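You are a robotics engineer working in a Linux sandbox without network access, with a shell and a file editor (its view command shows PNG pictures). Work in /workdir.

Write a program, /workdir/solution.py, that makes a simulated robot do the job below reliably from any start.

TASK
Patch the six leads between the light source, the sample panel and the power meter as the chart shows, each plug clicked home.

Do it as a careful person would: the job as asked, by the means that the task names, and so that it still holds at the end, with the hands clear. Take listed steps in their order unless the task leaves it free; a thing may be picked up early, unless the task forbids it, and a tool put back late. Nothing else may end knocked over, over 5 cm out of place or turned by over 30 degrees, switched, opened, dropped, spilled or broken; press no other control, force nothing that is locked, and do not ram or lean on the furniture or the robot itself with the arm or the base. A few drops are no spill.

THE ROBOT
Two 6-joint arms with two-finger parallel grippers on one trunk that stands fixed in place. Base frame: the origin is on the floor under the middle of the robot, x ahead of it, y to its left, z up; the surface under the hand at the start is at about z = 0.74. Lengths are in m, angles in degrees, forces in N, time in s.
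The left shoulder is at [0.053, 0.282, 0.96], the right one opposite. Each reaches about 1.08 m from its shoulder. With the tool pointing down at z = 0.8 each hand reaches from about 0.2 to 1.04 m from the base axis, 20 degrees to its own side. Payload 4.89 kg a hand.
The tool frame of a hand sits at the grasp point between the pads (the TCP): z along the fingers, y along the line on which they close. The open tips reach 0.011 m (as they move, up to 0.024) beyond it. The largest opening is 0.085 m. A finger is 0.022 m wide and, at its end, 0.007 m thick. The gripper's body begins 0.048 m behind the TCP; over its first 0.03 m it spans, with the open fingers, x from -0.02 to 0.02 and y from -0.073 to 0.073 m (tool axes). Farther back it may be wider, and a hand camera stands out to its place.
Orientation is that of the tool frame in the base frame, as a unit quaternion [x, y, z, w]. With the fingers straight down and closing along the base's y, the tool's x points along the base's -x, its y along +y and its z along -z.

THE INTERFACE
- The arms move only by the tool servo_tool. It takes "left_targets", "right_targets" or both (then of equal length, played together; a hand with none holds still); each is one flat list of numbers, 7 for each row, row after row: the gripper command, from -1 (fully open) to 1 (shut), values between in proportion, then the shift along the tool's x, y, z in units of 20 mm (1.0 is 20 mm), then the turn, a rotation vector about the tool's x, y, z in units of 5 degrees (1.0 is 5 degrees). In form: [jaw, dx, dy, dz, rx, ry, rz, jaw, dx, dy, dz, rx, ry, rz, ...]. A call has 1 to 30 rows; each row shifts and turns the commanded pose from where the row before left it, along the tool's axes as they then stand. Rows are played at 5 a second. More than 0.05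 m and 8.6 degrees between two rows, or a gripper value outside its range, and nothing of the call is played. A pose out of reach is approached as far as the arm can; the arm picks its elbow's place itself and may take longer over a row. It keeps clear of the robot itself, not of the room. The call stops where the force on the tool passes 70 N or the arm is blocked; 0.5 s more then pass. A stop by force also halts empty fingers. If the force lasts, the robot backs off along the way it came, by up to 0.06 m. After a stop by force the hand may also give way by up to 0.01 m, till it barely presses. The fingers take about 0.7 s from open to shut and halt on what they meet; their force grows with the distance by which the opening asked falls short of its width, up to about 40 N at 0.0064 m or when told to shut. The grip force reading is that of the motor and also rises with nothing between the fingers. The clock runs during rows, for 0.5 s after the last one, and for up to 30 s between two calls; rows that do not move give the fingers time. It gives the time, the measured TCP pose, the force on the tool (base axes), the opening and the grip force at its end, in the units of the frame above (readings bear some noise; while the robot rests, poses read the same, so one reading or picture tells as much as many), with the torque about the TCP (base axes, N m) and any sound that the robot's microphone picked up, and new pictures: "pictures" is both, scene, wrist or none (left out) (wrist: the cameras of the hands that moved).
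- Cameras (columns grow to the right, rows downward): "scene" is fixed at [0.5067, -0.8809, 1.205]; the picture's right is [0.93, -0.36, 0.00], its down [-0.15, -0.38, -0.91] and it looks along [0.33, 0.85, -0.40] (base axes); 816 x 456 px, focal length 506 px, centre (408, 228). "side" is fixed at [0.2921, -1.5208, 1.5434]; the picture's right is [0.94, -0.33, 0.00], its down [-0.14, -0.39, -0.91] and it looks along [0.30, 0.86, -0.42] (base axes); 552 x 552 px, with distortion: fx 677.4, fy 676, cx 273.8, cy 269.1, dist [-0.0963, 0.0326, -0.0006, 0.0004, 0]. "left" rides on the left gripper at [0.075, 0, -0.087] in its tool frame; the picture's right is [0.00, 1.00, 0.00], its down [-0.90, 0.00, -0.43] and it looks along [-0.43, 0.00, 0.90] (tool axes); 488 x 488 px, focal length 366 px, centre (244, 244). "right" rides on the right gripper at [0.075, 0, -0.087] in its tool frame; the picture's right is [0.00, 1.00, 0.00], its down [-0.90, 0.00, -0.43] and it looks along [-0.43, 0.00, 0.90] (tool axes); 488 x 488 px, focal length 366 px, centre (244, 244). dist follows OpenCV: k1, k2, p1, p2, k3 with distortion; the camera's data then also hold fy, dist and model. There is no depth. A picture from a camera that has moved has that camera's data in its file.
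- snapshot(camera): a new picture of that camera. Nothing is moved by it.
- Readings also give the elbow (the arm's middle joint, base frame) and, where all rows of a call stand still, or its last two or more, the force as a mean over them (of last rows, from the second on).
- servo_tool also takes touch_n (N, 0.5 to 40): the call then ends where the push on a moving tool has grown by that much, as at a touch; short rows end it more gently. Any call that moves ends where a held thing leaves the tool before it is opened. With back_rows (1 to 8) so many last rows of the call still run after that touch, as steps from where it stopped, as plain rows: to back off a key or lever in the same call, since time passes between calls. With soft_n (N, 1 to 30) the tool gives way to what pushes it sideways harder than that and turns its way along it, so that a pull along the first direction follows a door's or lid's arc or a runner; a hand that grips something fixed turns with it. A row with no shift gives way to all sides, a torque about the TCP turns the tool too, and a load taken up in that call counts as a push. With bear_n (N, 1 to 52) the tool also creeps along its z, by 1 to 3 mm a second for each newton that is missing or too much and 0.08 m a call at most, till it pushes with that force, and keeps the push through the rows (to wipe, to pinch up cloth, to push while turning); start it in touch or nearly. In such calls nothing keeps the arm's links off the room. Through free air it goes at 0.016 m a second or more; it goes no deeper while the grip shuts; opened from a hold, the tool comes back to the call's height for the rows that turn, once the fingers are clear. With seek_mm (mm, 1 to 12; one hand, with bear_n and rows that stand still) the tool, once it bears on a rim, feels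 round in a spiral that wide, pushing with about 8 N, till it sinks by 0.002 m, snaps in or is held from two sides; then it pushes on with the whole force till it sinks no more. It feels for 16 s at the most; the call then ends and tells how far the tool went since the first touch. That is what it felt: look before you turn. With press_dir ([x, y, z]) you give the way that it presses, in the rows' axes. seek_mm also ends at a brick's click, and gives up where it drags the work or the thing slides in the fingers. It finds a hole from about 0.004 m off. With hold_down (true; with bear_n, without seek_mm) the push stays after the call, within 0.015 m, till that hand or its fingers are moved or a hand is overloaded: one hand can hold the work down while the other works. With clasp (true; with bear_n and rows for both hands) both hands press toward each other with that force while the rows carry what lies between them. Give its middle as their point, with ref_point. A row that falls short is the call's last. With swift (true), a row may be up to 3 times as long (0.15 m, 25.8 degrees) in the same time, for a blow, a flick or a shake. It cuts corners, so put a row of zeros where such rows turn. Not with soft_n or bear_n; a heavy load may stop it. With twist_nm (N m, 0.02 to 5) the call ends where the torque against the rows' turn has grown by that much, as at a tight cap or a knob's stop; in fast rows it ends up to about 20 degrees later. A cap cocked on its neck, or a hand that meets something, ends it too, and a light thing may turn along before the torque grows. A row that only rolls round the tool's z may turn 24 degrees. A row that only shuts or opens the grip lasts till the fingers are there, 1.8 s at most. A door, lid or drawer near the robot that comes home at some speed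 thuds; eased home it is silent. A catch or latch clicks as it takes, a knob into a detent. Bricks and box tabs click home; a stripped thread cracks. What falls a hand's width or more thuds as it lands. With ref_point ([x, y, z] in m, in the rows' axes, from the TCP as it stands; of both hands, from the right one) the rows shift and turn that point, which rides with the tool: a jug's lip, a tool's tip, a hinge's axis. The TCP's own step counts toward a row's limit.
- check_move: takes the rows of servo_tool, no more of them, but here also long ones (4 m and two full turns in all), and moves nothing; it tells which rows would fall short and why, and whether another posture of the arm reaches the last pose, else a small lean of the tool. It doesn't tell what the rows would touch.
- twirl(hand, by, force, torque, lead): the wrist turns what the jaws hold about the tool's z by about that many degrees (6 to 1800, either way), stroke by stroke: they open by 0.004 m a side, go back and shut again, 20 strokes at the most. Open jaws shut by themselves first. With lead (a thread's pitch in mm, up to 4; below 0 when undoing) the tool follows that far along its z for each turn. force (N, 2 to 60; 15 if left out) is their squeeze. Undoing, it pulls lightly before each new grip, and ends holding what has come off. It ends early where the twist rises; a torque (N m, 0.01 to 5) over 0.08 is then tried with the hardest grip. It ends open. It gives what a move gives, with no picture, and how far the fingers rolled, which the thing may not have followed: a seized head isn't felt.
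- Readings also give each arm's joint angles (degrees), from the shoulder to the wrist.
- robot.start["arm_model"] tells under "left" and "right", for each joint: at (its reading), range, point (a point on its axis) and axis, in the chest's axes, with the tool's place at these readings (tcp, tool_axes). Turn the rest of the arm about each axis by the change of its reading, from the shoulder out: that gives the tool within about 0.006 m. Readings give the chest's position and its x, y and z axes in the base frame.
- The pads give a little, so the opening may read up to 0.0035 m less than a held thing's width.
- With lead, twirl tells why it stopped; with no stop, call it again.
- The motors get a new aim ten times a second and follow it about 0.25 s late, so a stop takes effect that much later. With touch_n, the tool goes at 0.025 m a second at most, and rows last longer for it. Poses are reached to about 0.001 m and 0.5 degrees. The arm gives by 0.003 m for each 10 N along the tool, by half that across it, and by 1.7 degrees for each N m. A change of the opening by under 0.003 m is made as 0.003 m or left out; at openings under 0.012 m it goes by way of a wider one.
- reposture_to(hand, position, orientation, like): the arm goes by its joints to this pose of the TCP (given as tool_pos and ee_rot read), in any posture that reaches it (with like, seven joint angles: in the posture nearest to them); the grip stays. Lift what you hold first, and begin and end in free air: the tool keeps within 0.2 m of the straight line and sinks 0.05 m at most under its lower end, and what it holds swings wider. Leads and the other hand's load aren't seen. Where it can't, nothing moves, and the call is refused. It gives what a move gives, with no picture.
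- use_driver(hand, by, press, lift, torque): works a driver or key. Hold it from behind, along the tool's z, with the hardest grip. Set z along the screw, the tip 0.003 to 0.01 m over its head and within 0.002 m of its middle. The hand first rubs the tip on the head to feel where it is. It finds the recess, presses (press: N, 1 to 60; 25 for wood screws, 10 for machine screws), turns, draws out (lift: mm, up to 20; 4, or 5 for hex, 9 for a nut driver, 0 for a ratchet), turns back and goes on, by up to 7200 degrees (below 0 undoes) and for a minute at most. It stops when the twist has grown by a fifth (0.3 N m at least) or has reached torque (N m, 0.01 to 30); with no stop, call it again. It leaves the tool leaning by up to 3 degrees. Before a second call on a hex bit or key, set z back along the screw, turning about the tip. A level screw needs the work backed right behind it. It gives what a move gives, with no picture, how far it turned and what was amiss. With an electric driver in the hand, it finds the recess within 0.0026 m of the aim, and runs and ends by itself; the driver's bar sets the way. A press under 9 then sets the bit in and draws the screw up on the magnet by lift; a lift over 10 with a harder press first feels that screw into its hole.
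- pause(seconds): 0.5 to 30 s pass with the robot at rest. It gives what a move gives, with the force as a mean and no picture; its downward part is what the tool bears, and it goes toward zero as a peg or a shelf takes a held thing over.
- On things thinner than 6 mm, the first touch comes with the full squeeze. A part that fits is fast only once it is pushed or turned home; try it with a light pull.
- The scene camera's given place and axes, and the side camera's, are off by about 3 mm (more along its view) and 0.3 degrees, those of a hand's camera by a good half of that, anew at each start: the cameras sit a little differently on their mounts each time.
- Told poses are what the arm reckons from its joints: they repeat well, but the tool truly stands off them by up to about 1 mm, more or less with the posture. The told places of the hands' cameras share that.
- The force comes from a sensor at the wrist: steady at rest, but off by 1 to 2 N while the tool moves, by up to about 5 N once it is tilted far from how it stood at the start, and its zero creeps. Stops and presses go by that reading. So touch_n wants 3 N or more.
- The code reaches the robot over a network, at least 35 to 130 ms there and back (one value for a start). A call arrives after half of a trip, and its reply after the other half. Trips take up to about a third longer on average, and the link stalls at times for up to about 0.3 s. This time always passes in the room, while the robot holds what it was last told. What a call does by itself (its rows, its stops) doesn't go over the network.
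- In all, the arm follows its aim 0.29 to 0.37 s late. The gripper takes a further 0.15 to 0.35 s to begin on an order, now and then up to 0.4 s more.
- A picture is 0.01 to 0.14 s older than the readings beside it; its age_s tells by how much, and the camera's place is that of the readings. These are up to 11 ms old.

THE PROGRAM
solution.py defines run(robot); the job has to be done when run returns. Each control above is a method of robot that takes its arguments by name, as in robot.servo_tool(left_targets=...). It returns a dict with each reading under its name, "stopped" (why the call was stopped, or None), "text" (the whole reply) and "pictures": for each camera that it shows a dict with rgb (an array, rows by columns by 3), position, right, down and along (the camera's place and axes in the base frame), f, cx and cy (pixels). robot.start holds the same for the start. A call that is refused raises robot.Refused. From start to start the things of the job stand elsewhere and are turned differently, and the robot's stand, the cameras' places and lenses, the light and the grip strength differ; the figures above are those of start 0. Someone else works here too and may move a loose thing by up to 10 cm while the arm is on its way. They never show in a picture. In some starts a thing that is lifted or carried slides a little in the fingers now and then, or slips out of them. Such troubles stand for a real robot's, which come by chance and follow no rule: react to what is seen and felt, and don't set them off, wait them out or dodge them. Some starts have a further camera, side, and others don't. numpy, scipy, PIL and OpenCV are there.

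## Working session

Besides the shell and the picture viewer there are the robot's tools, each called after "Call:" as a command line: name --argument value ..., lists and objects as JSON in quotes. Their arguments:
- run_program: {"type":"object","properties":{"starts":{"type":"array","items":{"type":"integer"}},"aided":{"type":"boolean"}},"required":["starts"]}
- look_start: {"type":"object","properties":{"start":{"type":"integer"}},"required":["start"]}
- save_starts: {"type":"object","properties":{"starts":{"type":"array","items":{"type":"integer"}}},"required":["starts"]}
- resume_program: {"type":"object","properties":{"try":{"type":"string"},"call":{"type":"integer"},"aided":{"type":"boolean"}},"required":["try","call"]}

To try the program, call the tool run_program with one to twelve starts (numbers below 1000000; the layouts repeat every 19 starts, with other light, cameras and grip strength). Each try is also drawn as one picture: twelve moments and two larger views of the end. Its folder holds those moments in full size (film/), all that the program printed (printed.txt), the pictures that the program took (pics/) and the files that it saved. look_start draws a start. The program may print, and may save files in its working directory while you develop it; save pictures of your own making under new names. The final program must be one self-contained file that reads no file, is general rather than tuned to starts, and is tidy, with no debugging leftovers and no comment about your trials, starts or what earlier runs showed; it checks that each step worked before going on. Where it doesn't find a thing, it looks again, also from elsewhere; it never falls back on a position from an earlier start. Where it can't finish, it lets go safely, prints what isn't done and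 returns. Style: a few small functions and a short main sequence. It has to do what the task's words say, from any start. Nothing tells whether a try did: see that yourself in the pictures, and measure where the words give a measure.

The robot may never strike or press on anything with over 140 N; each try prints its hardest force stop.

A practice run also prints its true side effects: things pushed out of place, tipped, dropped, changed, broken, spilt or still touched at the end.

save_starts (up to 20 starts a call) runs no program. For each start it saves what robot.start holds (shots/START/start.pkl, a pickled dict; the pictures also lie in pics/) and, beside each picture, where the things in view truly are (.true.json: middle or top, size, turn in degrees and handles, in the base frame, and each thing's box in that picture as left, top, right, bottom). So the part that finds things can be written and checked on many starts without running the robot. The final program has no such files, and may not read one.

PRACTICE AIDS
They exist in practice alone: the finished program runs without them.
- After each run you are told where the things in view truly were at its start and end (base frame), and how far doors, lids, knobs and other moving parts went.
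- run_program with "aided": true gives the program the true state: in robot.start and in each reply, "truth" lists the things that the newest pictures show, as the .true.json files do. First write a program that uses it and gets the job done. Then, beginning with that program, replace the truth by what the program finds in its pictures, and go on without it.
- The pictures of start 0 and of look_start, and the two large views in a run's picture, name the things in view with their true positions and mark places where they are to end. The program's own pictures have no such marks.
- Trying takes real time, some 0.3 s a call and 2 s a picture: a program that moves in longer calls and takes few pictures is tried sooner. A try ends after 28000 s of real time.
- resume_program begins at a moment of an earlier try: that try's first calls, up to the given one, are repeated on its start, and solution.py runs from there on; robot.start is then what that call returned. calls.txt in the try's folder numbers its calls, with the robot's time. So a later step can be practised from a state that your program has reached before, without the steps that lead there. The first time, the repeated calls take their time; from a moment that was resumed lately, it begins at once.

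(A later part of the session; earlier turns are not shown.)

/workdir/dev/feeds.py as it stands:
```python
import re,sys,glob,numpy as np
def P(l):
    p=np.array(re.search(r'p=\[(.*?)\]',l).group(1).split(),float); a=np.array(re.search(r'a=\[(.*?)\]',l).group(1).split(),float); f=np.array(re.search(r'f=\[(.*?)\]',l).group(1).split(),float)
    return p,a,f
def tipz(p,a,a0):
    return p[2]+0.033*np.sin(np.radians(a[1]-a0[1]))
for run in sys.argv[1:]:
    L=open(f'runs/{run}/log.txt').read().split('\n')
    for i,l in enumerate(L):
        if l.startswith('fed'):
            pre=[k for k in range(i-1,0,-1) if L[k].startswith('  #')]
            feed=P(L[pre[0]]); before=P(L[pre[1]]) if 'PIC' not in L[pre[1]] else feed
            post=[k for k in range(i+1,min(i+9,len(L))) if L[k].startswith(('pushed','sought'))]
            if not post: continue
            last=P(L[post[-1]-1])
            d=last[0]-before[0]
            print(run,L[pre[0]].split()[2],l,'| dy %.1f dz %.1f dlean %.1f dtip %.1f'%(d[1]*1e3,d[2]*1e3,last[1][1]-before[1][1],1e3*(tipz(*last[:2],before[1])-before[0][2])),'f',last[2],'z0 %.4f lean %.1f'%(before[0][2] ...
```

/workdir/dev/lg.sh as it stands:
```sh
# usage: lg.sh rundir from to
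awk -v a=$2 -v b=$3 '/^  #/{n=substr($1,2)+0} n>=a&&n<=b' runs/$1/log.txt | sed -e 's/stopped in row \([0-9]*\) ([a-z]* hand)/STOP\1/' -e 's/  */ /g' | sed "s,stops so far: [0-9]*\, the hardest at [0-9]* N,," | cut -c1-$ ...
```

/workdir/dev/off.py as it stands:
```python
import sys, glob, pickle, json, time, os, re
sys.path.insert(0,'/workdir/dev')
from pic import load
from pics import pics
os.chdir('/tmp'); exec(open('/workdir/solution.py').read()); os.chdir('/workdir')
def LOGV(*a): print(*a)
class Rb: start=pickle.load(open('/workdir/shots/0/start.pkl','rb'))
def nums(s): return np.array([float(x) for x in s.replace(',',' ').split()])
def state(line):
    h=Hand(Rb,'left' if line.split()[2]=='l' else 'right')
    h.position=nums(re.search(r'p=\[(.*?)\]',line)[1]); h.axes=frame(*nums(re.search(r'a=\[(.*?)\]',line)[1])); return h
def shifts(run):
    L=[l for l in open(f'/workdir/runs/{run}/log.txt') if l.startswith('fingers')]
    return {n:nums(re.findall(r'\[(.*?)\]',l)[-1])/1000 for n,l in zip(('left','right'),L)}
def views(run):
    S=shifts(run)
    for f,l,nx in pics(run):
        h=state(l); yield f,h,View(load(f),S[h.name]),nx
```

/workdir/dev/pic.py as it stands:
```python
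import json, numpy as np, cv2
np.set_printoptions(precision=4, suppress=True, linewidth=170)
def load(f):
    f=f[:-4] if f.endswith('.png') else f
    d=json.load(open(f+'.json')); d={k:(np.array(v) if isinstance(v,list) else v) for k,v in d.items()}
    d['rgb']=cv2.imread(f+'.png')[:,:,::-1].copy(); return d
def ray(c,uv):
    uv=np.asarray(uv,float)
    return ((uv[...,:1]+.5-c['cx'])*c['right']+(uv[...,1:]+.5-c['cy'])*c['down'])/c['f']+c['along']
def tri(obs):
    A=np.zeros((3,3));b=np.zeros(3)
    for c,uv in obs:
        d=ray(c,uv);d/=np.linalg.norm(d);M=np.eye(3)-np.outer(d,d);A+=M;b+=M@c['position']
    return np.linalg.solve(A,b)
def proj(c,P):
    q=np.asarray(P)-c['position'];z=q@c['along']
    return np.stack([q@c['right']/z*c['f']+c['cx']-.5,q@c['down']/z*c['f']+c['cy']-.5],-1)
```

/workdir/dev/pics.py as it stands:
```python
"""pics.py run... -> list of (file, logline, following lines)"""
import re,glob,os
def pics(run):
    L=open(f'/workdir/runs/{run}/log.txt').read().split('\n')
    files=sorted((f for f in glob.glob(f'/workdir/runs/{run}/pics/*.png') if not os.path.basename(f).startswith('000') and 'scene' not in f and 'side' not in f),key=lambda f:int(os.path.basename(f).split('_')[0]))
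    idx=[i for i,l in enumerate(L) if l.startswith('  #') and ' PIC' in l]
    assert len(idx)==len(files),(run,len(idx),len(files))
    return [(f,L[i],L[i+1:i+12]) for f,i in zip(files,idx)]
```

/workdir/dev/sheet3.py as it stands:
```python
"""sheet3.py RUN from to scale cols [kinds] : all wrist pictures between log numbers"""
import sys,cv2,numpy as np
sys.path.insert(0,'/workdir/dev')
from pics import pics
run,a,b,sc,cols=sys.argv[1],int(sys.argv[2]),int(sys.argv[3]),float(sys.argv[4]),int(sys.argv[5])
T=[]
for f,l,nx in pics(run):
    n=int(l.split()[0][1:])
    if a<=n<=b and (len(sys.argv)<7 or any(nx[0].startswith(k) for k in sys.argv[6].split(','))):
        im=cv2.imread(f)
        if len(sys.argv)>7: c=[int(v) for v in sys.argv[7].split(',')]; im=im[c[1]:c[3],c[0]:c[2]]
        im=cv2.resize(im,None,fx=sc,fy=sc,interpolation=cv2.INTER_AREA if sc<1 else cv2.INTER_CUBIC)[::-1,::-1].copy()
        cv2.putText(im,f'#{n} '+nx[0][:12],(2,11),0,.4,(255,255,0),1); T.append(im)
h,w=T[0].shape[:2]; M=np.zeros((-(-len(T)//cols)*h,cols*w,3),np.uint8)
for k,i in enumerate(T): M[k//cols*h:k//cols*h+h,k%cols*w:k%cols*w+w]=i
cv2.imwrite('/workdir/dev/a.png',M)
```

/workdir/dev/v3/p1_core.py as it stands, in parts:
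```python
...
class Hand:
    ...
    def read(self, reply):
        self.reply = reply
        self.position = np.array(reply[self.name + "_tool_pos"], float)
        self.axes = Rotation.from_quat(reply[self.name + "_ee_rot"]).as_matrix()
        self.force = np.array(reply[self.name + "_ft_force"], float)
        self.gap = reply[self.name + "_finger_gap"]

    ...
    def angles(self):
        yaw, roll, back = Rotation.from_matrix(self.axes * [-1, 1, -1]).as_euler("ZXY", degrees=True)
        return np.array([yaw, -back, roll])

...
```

View /workdir/dev/a.png

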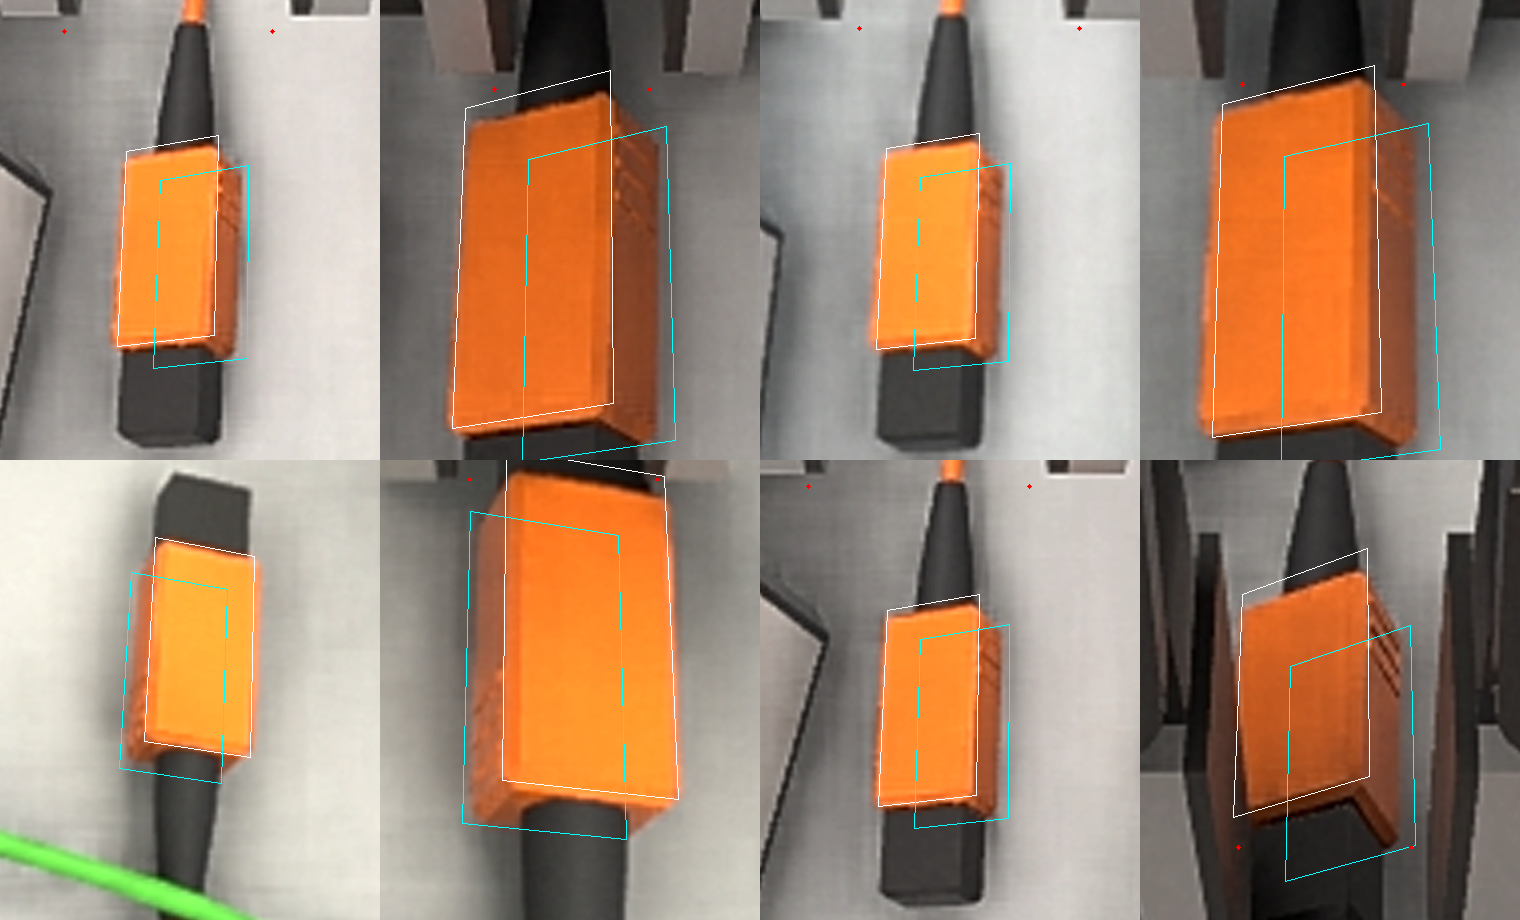

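```bash
cd /workdir; python3 - <<'EOF'
exec(open('/workdir/dev/off.py').read())
for run in ('013_start17','013_start2','013_start12'):
    k=0
    for f,l,nx in pics(run):
        h=state(l)
        if h.name!=('left' if run.endswith('t2') else 'right'): continue
        k+=1
        if k>16 or k in (2,3): continue
        p=load(f); A=np.array([p[k] for k in ('right','down','along')])@h.axes
        N=np.array([[0,1,0],[-.9,0,-.43],[-.43,0,.9]]); N/=np.linalg.norm(N,axis=1)[:,None]
        print(run,l.split()[0],h.angles.round(),((np.array(p['position'])-h.position)@h.axes*1000).round(1),Rotation.from_matrix(N@A.T).as_rotvec(degrees=True).round(2))
EOF
```

```text
013_start17 #6 [-0. 35. -0.] [ 76.2   0.1 -88.1] [-0.02  0.08  0.01]
013_start17 #9 [-0. 65.  0.] [ 75.3  -0.  -88.4] [-0.04  0.1  -0.08]
013_start17 #10 [-0.  0. -0.] [ 76.1   0.5 -87.3] [-0.03 -0.17 -0.06]
013_start17 #11 [-75.  -0.  24.] [ 76.1  -1.  -87.6] [-0.17  0.04  0.05]
013_start17 #16 [-77.  -0.  24.] [ 75.6  -1.  -87.8] [-0.13  0.06 -0.03]
013_start17 #21 [-0. -0. -0.] [ 76.4  -0.2 -87.5] [ 0.05 -0.04 -0.08]
013_start17 #22 [-80.   0.  24.] [ 75.4  -1.1 -87.8] [-0.01  0.09 -0.02]
013_start17 #27 [-82.  -0.  27.] [ 75.4  -1.2 -88.1] [-0.01  0.05 -0.06]
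013_start17 #31 [-0. -0.  0.] [ 76.5   0.2 -87.5] [ 0.01 -0.   -0.04]
013_start17 #32 [-82.  -0.  27.] [ 75.7  -1.2 -88.2] [-0.04  0.07  0.03]
013_start17 #37 [-83.   0.  27.] [ 75.3  -1.  -88.1] [ 0.09 -0.   -0.05]
013_start17 #42 [-0.  0.  0.] [ 76.3   0.1 -87.6] [ 0.05 -0.05  0.01]
013_start17 #43 [-83.   0.  27.] [ 75.5  -1.2 -88.1] [ 0.06  0.04 -0.04]
013_start17 #48 [-84.   0.  27.] [ 75.2  -1.1 -88.2] [ 0.11  0.06 -0.03]
013_start2 #2 [-0. 35. -0.] [ 73.7  -0.8 -86.2] [-0.05 -0.04 -0.02]
013_start2 #23 [ 60.  -0. -15.] [ 74.9  -1.5 -86.6] [ 0.08 -0.18  0.04]
013_start2 #28 [ 57.   0. -15.] [ 74.8  -1.9 -86.6] [ 0.06 -0.07 -0.01]
013_start2 #33 [-0. -0. -0.] [ 73.5  -0.7 -87. ] [-0.01 -0.04  0.04]
013_start2 #34 [62.  0. -9.] [ 74.7  -1.8 -86.5] [ 0.06 -0.01 -0.01]
013_start2 #39 [ 59.  -0. -12.] [ 74.7  -1.5 -86.7] [ 0.02 -0.11 -0.07]
013_start2 #44 [ 0. -0.  0.] [ 73.   -0.9 -87.2] [-0.03 -0.05 -0.  ]
013_start2 #93 [29. 10.  0.] [ 73.8  -1.4 -86.8] [-0.01 -0.1  -0.05]
013_start2 #97 [28. 10. -0.] [ 74.2  -1.4 -87. ] [ 0.   -0.12 -0.03]
013_start2 #99 [-0. 10.  0.] [ 73.4  -0.6 -86.9] [-0.01 -0.03 -0.  ]
013_start2 #105 [-0.  1. -0.] [ 73.1  -0.5 -87.1] [ 0.02 -0.08 -0.02]
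013_start2 #121 [-88.  10.  -0.] [ 74.2   1.8 -86.7] [0.   0.08 0.03]
013_start2 #126 [-0.  0.  0.] [ 73.5  -0.7 -86.9] [-0.03 -0.04  0.  ]
013_start2 #229 [-80.  -0.   0.] [ 74.1   1.6 -87. ] [0.03 0.05 0.04]
013_start12 #6 [-0. 35. -0.] [ 73.7  -0.7 -86.6] [ 0.11  0.06 -0.01]
013_start12 #9 [-0. 65. -0.] [ 74.6  -1.  -86. ] [ 0.03  0.15 -0.05]
013_start12 #10 [0. 0. 0.] [ 73.9  -0.7 -87.2] [ 0.03  0.08 -0.05]
013_start12 #11 [-86.  -0.  24.] [ 74.1   1.  -86.9] [ 0.08 -0.02  0.  ]
013_start12 #16 [-87.  -0.  27.] [ 74.3   1.  -86.7] [ 0.06  0.04 -0.03]
013_start12 #21 [ 0. -0.  0.] [ 73.7  -0.7 -87.5] [0.06 0.05 0.02]
013_start12 #22 [89. 10. -0.] [ 75.5  -1.3 -87.4] [ 0.03 -0.03 -0.04]
013_start12 #26 [91. 10. -0.] [ 75.8  -1.  -87.8] [ 0.07 -0.05 -0.06]
013_start12 #28 [-1. 11.  0.] [ 73.6  -0.3 -86.9] [ 0.07 -0.02 -0.16]
013_start12 #34 [-0.  0.  0.] [ 73.9  -0.8 -87.6] [ 0.04  0.02 -0.03]
013_start12 #35 [57. 10. -0.] [ 75.2  -1.4 -87.4] [ 0.08  0.04 -0.04]
013_start12 #39 [56. 10. -0.] [ 74.6  -1.4 -87.6] [ 0.08 -0.03  0.02]
013_start12 #45 [ 0.  0. -0.] [ 73.8  -0.8 -87.3] [ 0.06  0.07 -0.01]
013_start12 #61 [70. 10.  0.] [ 75.6  -1.  -87.4] [ 0.01 -0.09 -0.03]
```

```bash
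cd /workdir; sh dev/lg.sh 013_start3 70 88 250; sh dev/lg.sh 013_start6 221 229 250; sh dev/lg.sh 013_start12 239 246 250
```

```text
 #70 t=152.7 r n=1 p=[ 0.7818 -0.0363 0.768 ] a=[-74.6 9.9 2.9] f=[-0.9 0.3 -0.1] g=14.4 
gap 14.4
 #71 t=156.4 r n=15 p=[0.7893 0.0662 0.8287] a=[ 0.2 10.1 0.1] f=[-1.4 0.9 -0.4] g=14.4 PIC 
hold purple [295.1 350.6] [0.0841 0.0019 1.1223] [-0.0626 0.0597] foreign 0.000
 #72 t=160.5 r n=16 p=[0.8188 0.0682 0.8083] a=[ 0.2 10.8 -0.2] f=[-1.8 0.3 -2.2] g=14.4 {'touch_n': 12} STOP16: TOUCH 
fed 0.0
 #73 t=177.9 r n=3 p=[0.8243 0.0684 0.8068] a=[-0.9 11.1 0.5] f=[-11.2 -12. 8.3] g=14.4 {'bear_n': 10, 'seek_mm': 4} the right tool went since the first touch: [0.005, 0.0003, -0.0015] 
sought 5.7
 #74 t=179.4 r n=4 p=[0.8274 0.0684 0.8057] a=[ 0.2 9.4 -0.2] f=[-36. -14.9 8.2] g=14.8 {'touch_n': 40} 
pushed C 8.1
 #75 t=180.4 r n=1 p=[0.8272 0.0681 0.8056] a=[ 0.2 10.2 0.2] f=[-7.7 -8.6 4.6] g=14.4 
 #76 t=182.1 r n=5 p=[0.8299 0.0684 0.805 ] a=[ 0.1 9.9 -0.6] f=[-41.9 -16.5 9.2] g=14.4 {'touch_n': 40} 
pushed C 10.8
 #77 t=183.1 r n=1 p=[0.8296 0.0682 0.8048] a=[ 0.1 10.9 -0.1] f=[-10. -11.2 4.5] g=14.4 
 #78 t=185.0 r n=6 p=[0.8369 0.0682 0.8038] a=[ 0.4 10.4 -0.5] f=[-32.9 -15.2 7. ] g=14.4 {'touch_n': 40} 
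pushed C 18.0
 #79 t=186.0 r n=1 p=[0.8367 0.0679 0.8037] a=[ 0.5 11.3 0.1] f=[-5. -7. 3.6] g=14.4 
 #80 t=187.8 r n=1 p=[0.8367 0.0678 0.8037] a=[ 0.5 11.1 0.1] f=[-1.3 1.4 -0.1] g=21.2 
 #81 t=188.9 r n=2 p=[0.8366 0.0721 0.8721] a=[ 1.3 12.1 0.4] f=[-0.9 1.7 -1. ] g=21.2 
press home
 #82 t=190.2 r n=3 p=[0.7949 0.0672 0.8265] a=[ 0.2 10.2 -0.1] f=[-1.1 0.6 -0.4] g=18.4 
 #83 t=191.8 r n=1 p=[0.7943 0.0675 0.8066] a=[ 0.1 9.6 -0. ] f=[-0.5 1.1 -0.8] g=18.4 {'touch_n': 6} 
 #84 t=193.2 r n=1 p=[0.7943 0.0675 0.8066] a=[ 0.1 9.6 -0. ] f=[-0.7 1.1 -0.7] g=8.8 
 #85 t=197.3 r n=17 p=[0.8128 0.068 0.8072] a=[ 0.1 7.3 -0.4] f=[-4.2 -0.6 2.9] g=9.6 {'touch_n': 40} heard: snap | STOP17: TOUCH snap
 #86 t=198.3 r n=1 p=[0.8106 0.0687 0.8059] a=[ 0.1 7.7 -0.4] f=[-0.5 0. -0.7] g=8.8 
 #87 t=199.4 r n=1 p=[0.8106 0.0687 0.8059] a=[ 0.1 7.7 -0.4] f=[-0.7 0. -0.7] g=20.8 
 #88 t=200.6 r n=2 p=[0.8102 0.0687 0.8763] a=[ 0.1 7.7 -0.4] f=[-0.6 0.4 -0.9] g=20.8 
 #221 t=442.9 l n=1 p=[ 0.6575 -0.083 0.7684] a=[-58.3 9.7 0. ] f=[1. 0.9 0.2] g=14.4 
gap 14.4
 #222 t=445.9 l n=12 p=[0.8382 0.106 0.8284] a=[0.5 9.8 0.2] f=[0.3 0.3 0.1] g=14.4 PIC 
hold yellow [282.8 340. ] [-1.4699 -0.6887 0.5604] [0.1233 0.2078] foreign 0.000
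 #223 t=449.9 l n=16 p=[0.8715 0.1053 0.8103] a=[ 0.2 9.9 -0.1] f=[-0.5 0.5 -0.5] g=14.4 {'touch_n': 12} STOP16: TOUCH 
fed 1.0
 #224 t=454.9 l n=3 p=[0.8786 0.1048 0.8136] a=[ 0.3 8.9 -0.1] f=[-0.7 0.2 -0.6] g=14.4 {'bear_n': 10, 'seek_mm': 4} the left tool went since the first touch: [0.0071, -0.0001, 0.0039] | STOP3: it sank and bears again, or is held from two sides; the 
sought 7.7
 #225 t=456.1 l n=3 p=[0.88 0.1047 0.8135] a=[0.4 8.7 0.1] f=[-25.3 4.2 5.5] g=14.4 {'touch_n': 40} 
pushed A 9.0
 #226 t=457.0 l n=1 p=[0.8794 0.1046 0.8129] a=[0.4 9.8 0.1] f=[-1.1 0.7 0.8] g=14.4 
 #227 t=458.6 l n=5 p=[0.8845 0.1048 0.8124] a=[0.4 9.2 0.1] f=[-24.8 4.6 3.7] g=14.4 {'touch_n': 40} heard: snap snap
pushed A snap 13.7
 #228 t=459.5 l n=1 p=[0.8842 0.105 0.812 ] a=[ 0.3 10.2 -0.1] f=[-0.7 0.7 -0.1] g=14.4 
 #229 t=461.1 l n=1 p=[0.8841 0.105 0.8119] a=[ 0.1 10.4 -0.1] f=[0.5 0.7 0.5] g=21.2 
 #239 t=490.0 l n=1 p=[ 0.8024 -0.0482 0.7686] a=[-113.5 10. 3.3] f=[-0.2 0.5 -0.2] g=14.4  
gap 14.4
 #240 t=494.6 l n=19 p=[0.84 0.0692 0.829 ] a=[-0.4 10. 0.2] f=[-1. 0.4 -0.4] g=14.4 PIC  
hold purple [281.5 339.5] [-2.506 -1.1538 0.0793] [0.2529 0.2961] foreign 0.000
 #241 t=498.6 l n=16 p=[0.8719 0.0686 0.8107] a=[-0. 9.8 0. ] f=[-2.7 0.6 -1.1] g=14.4 {'touch_n': 12}  | STOP16: TOUCH 
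fed -0.5
 #242 t=511.2 l n=3 p=[0.8738 0.0682 0.8097] a=[ 1.1 8.6 -2.5] f=[-1.9 1.8 0. ] g=14.4 {'bear_n': 10, 'seek_mm': 4} the left tool went since the first touch: [0.0017, -0.0004, -0.0012] |  | STOP3: it sank and bears again, or is held from two sides; t
sought 0.9
 #243 t=512.7 l n=4 p=[0.8425 0.069 0.8299] a=[-0. 10. 0.] f=[-0.1 0.6 -1. ] g=14.4 PIC  
hold purple [281.5 339.4] [-0.0485 -0.0301 0.2131] [-0.0057 0.0194] foreign 0.000
 #244 t=516.8 l n=16 p=[0.8735 0.0684 0.8089] a=[-0.1 10.1 -0.2] f=[-3.1 -1.3 -1.1] g=14.4 {'touch_n': 12}  | STOP16: TOUCH 
fed 1.2
 #245 t=529.4 l n=3 p=[0.8796 0.0668 0.8101] a=[0. 9.1 3.1] f=[-1.4 0.3 -0.6] g=14.4 {'bear_n': 10, 'seek_mm': 7} the left tool went since the first touch: [0.0059, -0.0017, 0.0009] |  | STOP3: it sank and bears again, or is held from two sides; the 
sought 6.8
 #246 t=531.0 l n=4 p=[0.884 0.0676 0.8097] a=[0.1 9.5 0.7] f=[-19.4 3.1 3.5] g=14.4 {'touch_n': 40} heard: snap |  snap
pushed C snap 11.4
```

```bash
cd /workdir; python3 dev/feeds.py $(ls runs | grep -E "^013") | awk '{f=$4; n[$2]++; if (f<3) print; else {dz+=$9; dt+=$13; k++}} END{print k, dz/k, dt/k}' | cut -c1-200; grep -h "^hold" runs/013*/log.txt | awk '{print $NF}' | sort | uniq -c | sort -k2 | tail -8; grep -h -A1 -B1 "^hold" runs/013_start12/log.txt | grep -A2 -B1 "yellow" | cut -c1-200 | head -12;  sh dev/lg.sh 013_start3 122 125
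```

```text
013_start10 l fed -0.0 | dy 0.4 dz 0.0 dlean -0.5 dtip -0.3 f [-19.9   1.6   4. ] z0 0.8091 lean 10.7 sought 6.5 pushed C snap 11.1
013_start12 l fed -0.5 | dy -1.8 dz -0.6 dlean -0.7 dtip -1.0 f [-1.4  0.3 -0.6] z0 0.8107 lean 9.8 sought 0.9 sought 6.8
013_start12 l fed 1.2 | dy -0.8 dz 0.8 dlean -0.6 dtip 0.5 f [-19.4   3.1   3.5] z0 0.8089 lean 10.1 sought 6.8 pushed C snap 11.4
013_start17 r fed 0.5 | dy 0.0 dz 1.0 dlean -0.5 dtip 0.7 f [-20.   -2.3   3.4] z0 0.8086 lean 10.4 sought 7.1 pushed 3 IN snap 11.1
013_start17 r fed 0.1 | dy 0.0 dz -1.8 dlean -1.0 dtip -2.4 f [-18.8  -1.3   4.4] z0 0.8095 lean 13.7 sought 6.9 pushed X snap 11.4
013_start3 r fed 0.0 | dy 0.2 dz -3.3 dlean -0.9 dtip -3.8 f [-41.9 -16.5   9.2] z0 0.8083 lean 10.8 sought 5.7 pushed C  8.1 pushed C  10.8
013_start6 r fed -0.6 | dy -1.7 dz 1.4 dlean -0.4 dtip 1.2 f [-19.4   1.2   3.5] z0 0.8083 lean 10.3 sought 6.5 pushed 3 OUT snap 11.6
013_start6 l fed 1.0 | dy -0.5 dz 2.1 dlean -0.7 dtip 1.7 f [-24.8   4.6   3.7] z0 0.8103 lean 9.9 sought 7.7 pushed A  9.0 pushed A snap 13.7
013_start8 l fed 0.5 | dy -0.6 dz 0.3 dlean 0.1 dtip 0.4 f [-18.2   2.2   4.7] z0 0.8088 lean 9.8 sought 6.8 pushed C snap 11.4
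013_start8 r fed 1.5 | dy 0.6 dz 0.6 dlean -0.9 dtip 0.1 f [-17.8  -2.1   3.9] z0 0.8094 lean 8.7 sought 6.7 pushed 3 OUT snap 11.7
86 0.188372 -0.0534884
     97 0.000
      1 0.013
      1 0.458
      1 0.864
  #168 t=339.5 r n=13 p=[ 0.8385 -0.1283  0.8292] a=[-0.7 10.   0.2] f=[-0.3 -0.3  0.8] g=14.4  PIC  
hold yellow [275.8 342.3] [-0.5652  0.0771 -7.0694] [ 0.4592 -0.453 ] foreign 0.000
  #169 t=341.6 r n=6 p=[ 0.8202 -0.2092  0.7828] a=[ 0.3 10.1 -0.3] f=[ 0.3 -0.7  0.7] g=14.4    
--
  #180 t=360.6 r n=8 p=[ 0.8388 -0.1281  0.8287] a=[-0.6  9.9 -0.2] f=[-0.9  1.3  0.6] g=14.4  PIC  
hold yellow [283.6 340.7] [0.1265 0.0445 0.3906] [-0.0326  0.0105] foreign 0.000
  #181 t=364.6 r n=16 p=[ 0.8738 -0.1277  0.8094] a=[-0.7 10.3 -0.1] f=[-4.   0.4  1.8] g=14.4 {'touch_n': 12}   
--
--
  #283 t=602.6 l n=12 p=[0.8396 0.1576 0.8296] a=[ 0.1 10.2 -0. ] f=[-1.5  0.4 -0.8] g=14.4  PIC stops so far: 1, the hardest at 118 N 
hold yellow [294.3 342.4] [0.5988 0.0938 6.7972] [-0.3723  0.3299] foreign 0.000
  #284 t=606.6 l n=16 p=[0.8717 0.1563 0.8073] a=[-0.3 16.7  0.2] f=[-6.2 -1.8 -1.3] g=14.4 {'touch_n': 12}  stops so far: 1, the hardest at 118 N 
 #122 t=268.2 r n=1 p=[ 0.7806 -0.2934 0.768 ] a=[ 8.6 9.6 -0.2] f=[-0.9 0.2 -0.6] g=14.4 
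gap 14.4
 #123 t=271.5 r n=13 p=[ 0.7885 -0.0397 0.8289] a=[0.4 9.8 0.2] f=[-1.6 0.6 -1.1] g=14.4 PIC 
hold orange [278.6 347.2] [-2.8167 -0.8819 -8.401 ] [ 0.7549 -0.2861] foreign 0.000
 #124 t=273.8 r n=7 p=[ 0.6503 -0.0498 0.7832] a=[-0.1 9.8 -0.2] f=[-1.1 -0.2 0.8] g=14.4 
 #125 t=275.3 r n=1 p=[ 0.6503 -0.0503 0.7708] a=[-0.1 9.8 -0.3] f=[-0.1 0.7 1.7] g=14.4 {'touch_n': 3} STOP1: TOUCH 
```

```bash
cd /workdir; for s in 12 3 8; do grep -E "^survey|^JOB" runs/013_start$s/log.txt | sed -E 's/ [obgrp]\([^)]*\)//g' | paste - - | cut -c1-130 | head -13; done; python3 dev/sheet3.py 013_start12 0 140 0.9 3 survey 0,0,488,300
```

```text
survey y(0.687,-0.124,-73,1.6) y(0.692,-0.052,-57,1.5)	JOB orange 1 IN right -0.024 24.0
survey y(0.687,-0.124,-73,1.6) y(0.692,-0.052,-57,1.5)	JOB orange 1 IN right 0.0 0.0
survey y(0.687,-0.124,-73,1.6) y(0.692,-0.052,-57,1.5)	JOB orange B right 0.0 0.0
survey y(0.687,-0.124,-72,1.6) y(0.692,-0.052,-57,1.5)	JOB orange B left 0.0 0.0
survey y(0.690,-0.122,-73,1.6) y(0.695,-0.050,-57,1.6)	JOB green Y right 0.0 0.0
survey y(0.687,-0.124,-73,1.6) y(0.692,-0.052,-57,1.5)	JOB green 1 OUT right 0.0 0.0
survey y(0.687,-0.124,-73,1.5) y(0.692,-0.052,-58,1.5)	JOB blue 3 OUT right 0.0 -15.0
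survey y(0.686,-0.124,-73,1.6) y(0.692,-0.052,-57,1.5)	JOB blue 3 OUT right 0.0 0.0
survey y(0.687,-0.124,-73,1.6) y(0.692,-0.052,-57,1.5)	JOB blue X right 0.0 0.0
survey y(0.687,-0.124,-73,1.5) y(0.692,-0.052,-57,1.5)	JOB blue X right 0.0 0.0
survey y(0.687,-0.124,-73,1.6) y(0.692,-0.052,-57,1.5)	JOB red 2 OUT right 0.0 -0.0
survey y(0.687,-0.124,-73,1.6) y(0.692,-0.052,-57,1.5)	JOB red Z right 0.0 -0.0
survey y(0.649,-0.165,-63,1.6) y(0.671,-0.208,-12,1.4)	JOB yellow 2 IN right 0.0 -0.0
survey y(0.627,-0.045,-70,1.6) y(0.628,0.030,-48,1.5)	JOB yellow A left 0.0 -0.0
survey y(0.624,-0.047,-48,1.6)	JOB yellow 2 IN right 0.0 -0.0
survey	JOB orange B right 0.0 -15.0
survey	JOB orange B left 0.0 0.0
survey	JOB purple C right 0.0 3.0
survey	JOB purple 3 IN right 0.031 18.0
survey	JOB purple 3 IN right 0.0 -0.0
survey	JOB orange 1 IN right 0.0 0.0
survey	JOB orange 1 IN right 0.0 -0.0
survey	JOB orange 1 IN right 0.0 -0.0
survey	JOB orange 1 IN right -0.024 -0.0
survey	JOB orange 1 IN right 0.0 -0.0
survey	JOB red 2 OUT right 0.0 -0.0
survey y(0.628,-0.099,-69,1.5) y(0.628,-0.024,-47,1.5)	JOB yellow A left 0.0 -0.0
survey y(0.623,-0.101,-53,1.6)	JOB yellow 2 IN right 0.0 -0.0
survey	JOB purple C left 0.0 6.0
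survey	JOB orange 1 IN right -0.024 24.0
survey	JOB orange 1 IN right 0.0 0.0
survey	JOB purple 3 IN right -0.024 3.0
survey	JOB purple 3 IN right -0.024 -0.0
survey	JOB purple 3 IN right 0.0 6.0
survey	JOB purple 3 IN right 0.0 -0.0
survey	JOB red 2 OUT right 0.0 -0.0
survey	JOB red Z right 0.031 -0.0
survey	JOB red Z right 0.0 -0.0
survey	JOB green 1 OUT right 0.0 0.0
```

View /workdir/dev/a.png

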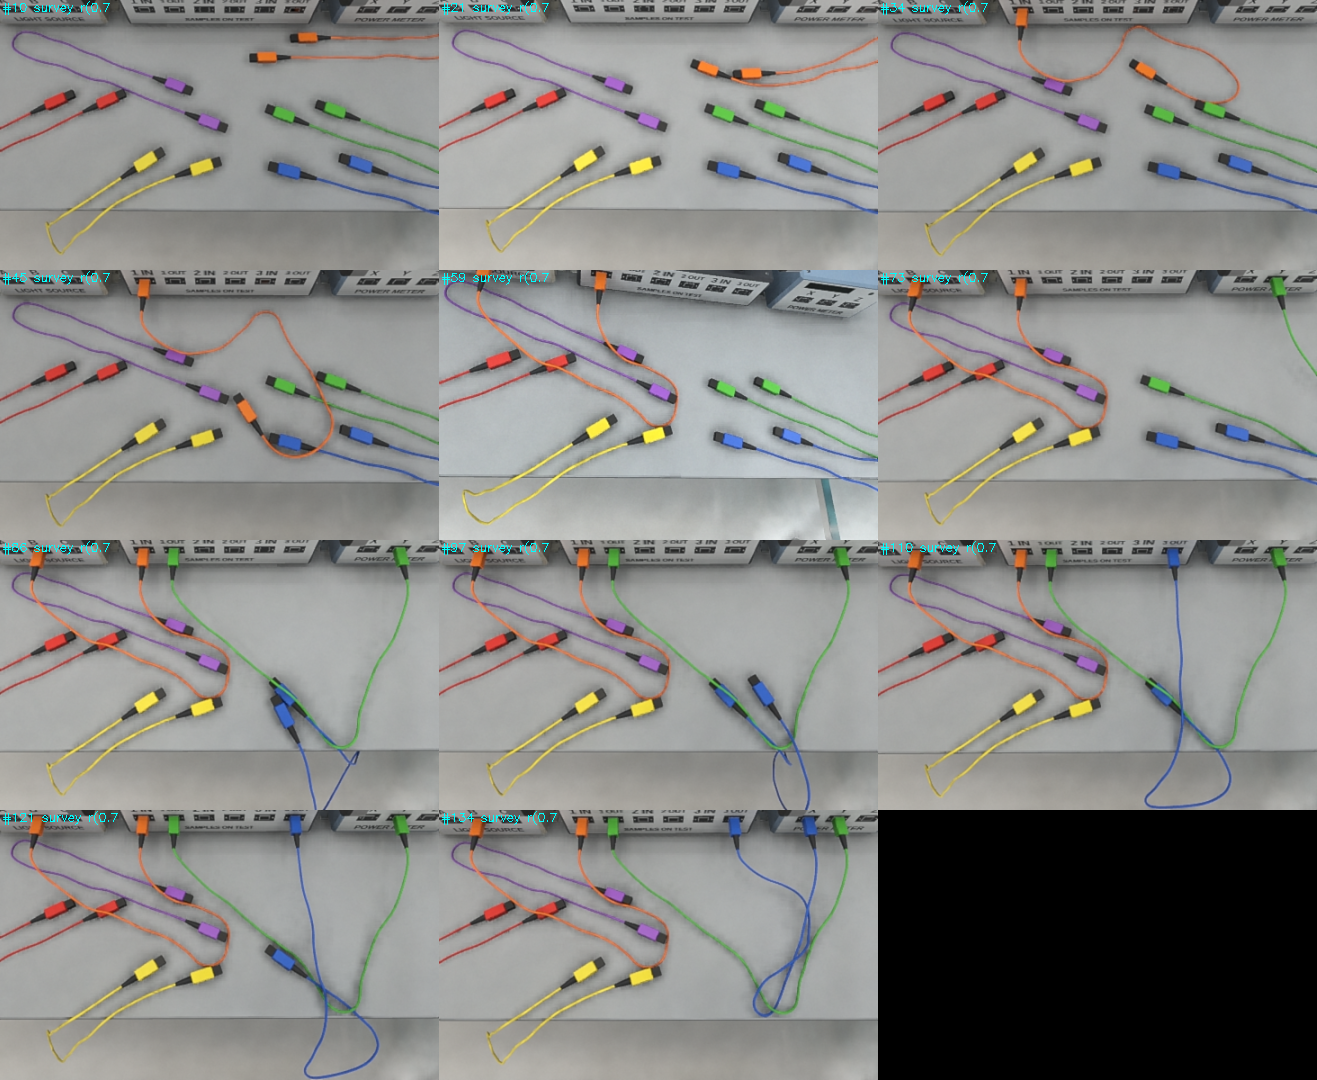

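```bash
cd /workdir; cat > dev/sweeps.py <<'EOF'
import re,sys,numpy as np
for run in sys.argv[1:]:
    L=open(f'/workdir/runs/{run}/log.txt').read().split('\n')
    face=float(re.search(r'array\(\[\s*([\d.]+)',[l for l in L if l.startswith('A ')][0])[1])
    prev=None; job=''; out=[]; near=1
    for l in L:
        if l.startswith('JOB'): job=l
        if l.startswith('survey'):
            cur=[(m[0],np.array([float(m[1]),float(m[2])])) for m in re.findall(r'(\w)\(([-\d.]+),([-\d.]+)',l)]
            if cur: near=min(near,min(p[0] for c,p in cur)-face+.27)
            if prev and job:
                for c in set(c for c,p in cur):
                    if c==job.split()[1][0]: continue
                    A=[p for k,p in prev if k==c]; B=[p for k,p in cur if k==c]
                    if len(A)==len(B)==2 and np.linalg.norm(A[0]-B[1])+np.linalg.norm(A[1]-B[0])<np.linalg.norm(A[0]-B[0])+np.linalg.norm(A[1]-B[1]): B=B[::-1]
                    for a,b in zip(A,B):
                        if len(A)==len(B) and np.linalg.norm(a-b)>.02: out.append(f"{' '.join(job.split()[1:4])}>{c} edge {100*(a[0]-face+.27):.0f}->{100*(b[0]-face+.27):.0f} dy{100*(b[1]-a[1]):.0f}")
            prev=cur
    print(run,f'min edge {near*100:.1f}','; '.join(out))
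EOF
python3 dev/sweeps.py $(ls runs | grep -E "^01[13]")
```

```text
011_start1 min edge 4.2 red Z right>y edge 4->7 dy-11; red Z right>y edge 9->11 dy-17; yellow 2 IN>p edge 18->20 dy4; yellow 2 IN>p edge 20->24 dy-8; yellow 2 IN>p edge 24->22 dy2
011_start3 min edge 2.9 purple 3 IN>b edge 7->9 dy-2; purple 3 IN>o edge 6->9 dy-6; purple 3 IN>g edge 13->15 dy-1; purple 3 IN>r edge 12->11 dy6; green 1 OUT>b edge 8->14 dy5; green 1 OUT>o edge 9->9 dy4
011_start6 min edge 2.4 red Z right>y edge 7->5 dy0; red Z right>p edge 21->19 dy3
011_start7 min edge 3.8 orange 1 IN>p edge 15->15 dy2; orange 1 IN>r edge 12->8 dy2
013_start10 min edge 2.6 
013_start12 min edge 1.4 green 1 OUT>b edge 6->6 dy10; red Z right>y edge 5->4 dy-8; red Z right>y edge 6->1 dy-11
013_start17 min edge 3.8 blue 3 OUT>o edge 26->25 dy-4
013_start2 min edge 3.6 
013_start3 min edge 3.9 
013_start5 min edge 3.3 orange B left>b edge 8->8 dy13; orange B left>g edge 11->9 dy4; orange 1 IN>b edge 8->10 dy4; orange 1 IN>g edge 9->7 dy3; blue 3 OUT>g edge 5->3 dy1; blue 3 OUT>g edge 3->6 dy-3
013_start6 min edge 2.6 red Z right>p edge 18->11 dy1; red Z right>p edge 11->12 dy-3
013_start8 min edge 3.8 purple 3 IN>r edge 15->11 dy-1; green Y right>o edge 16->16 dy2
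```

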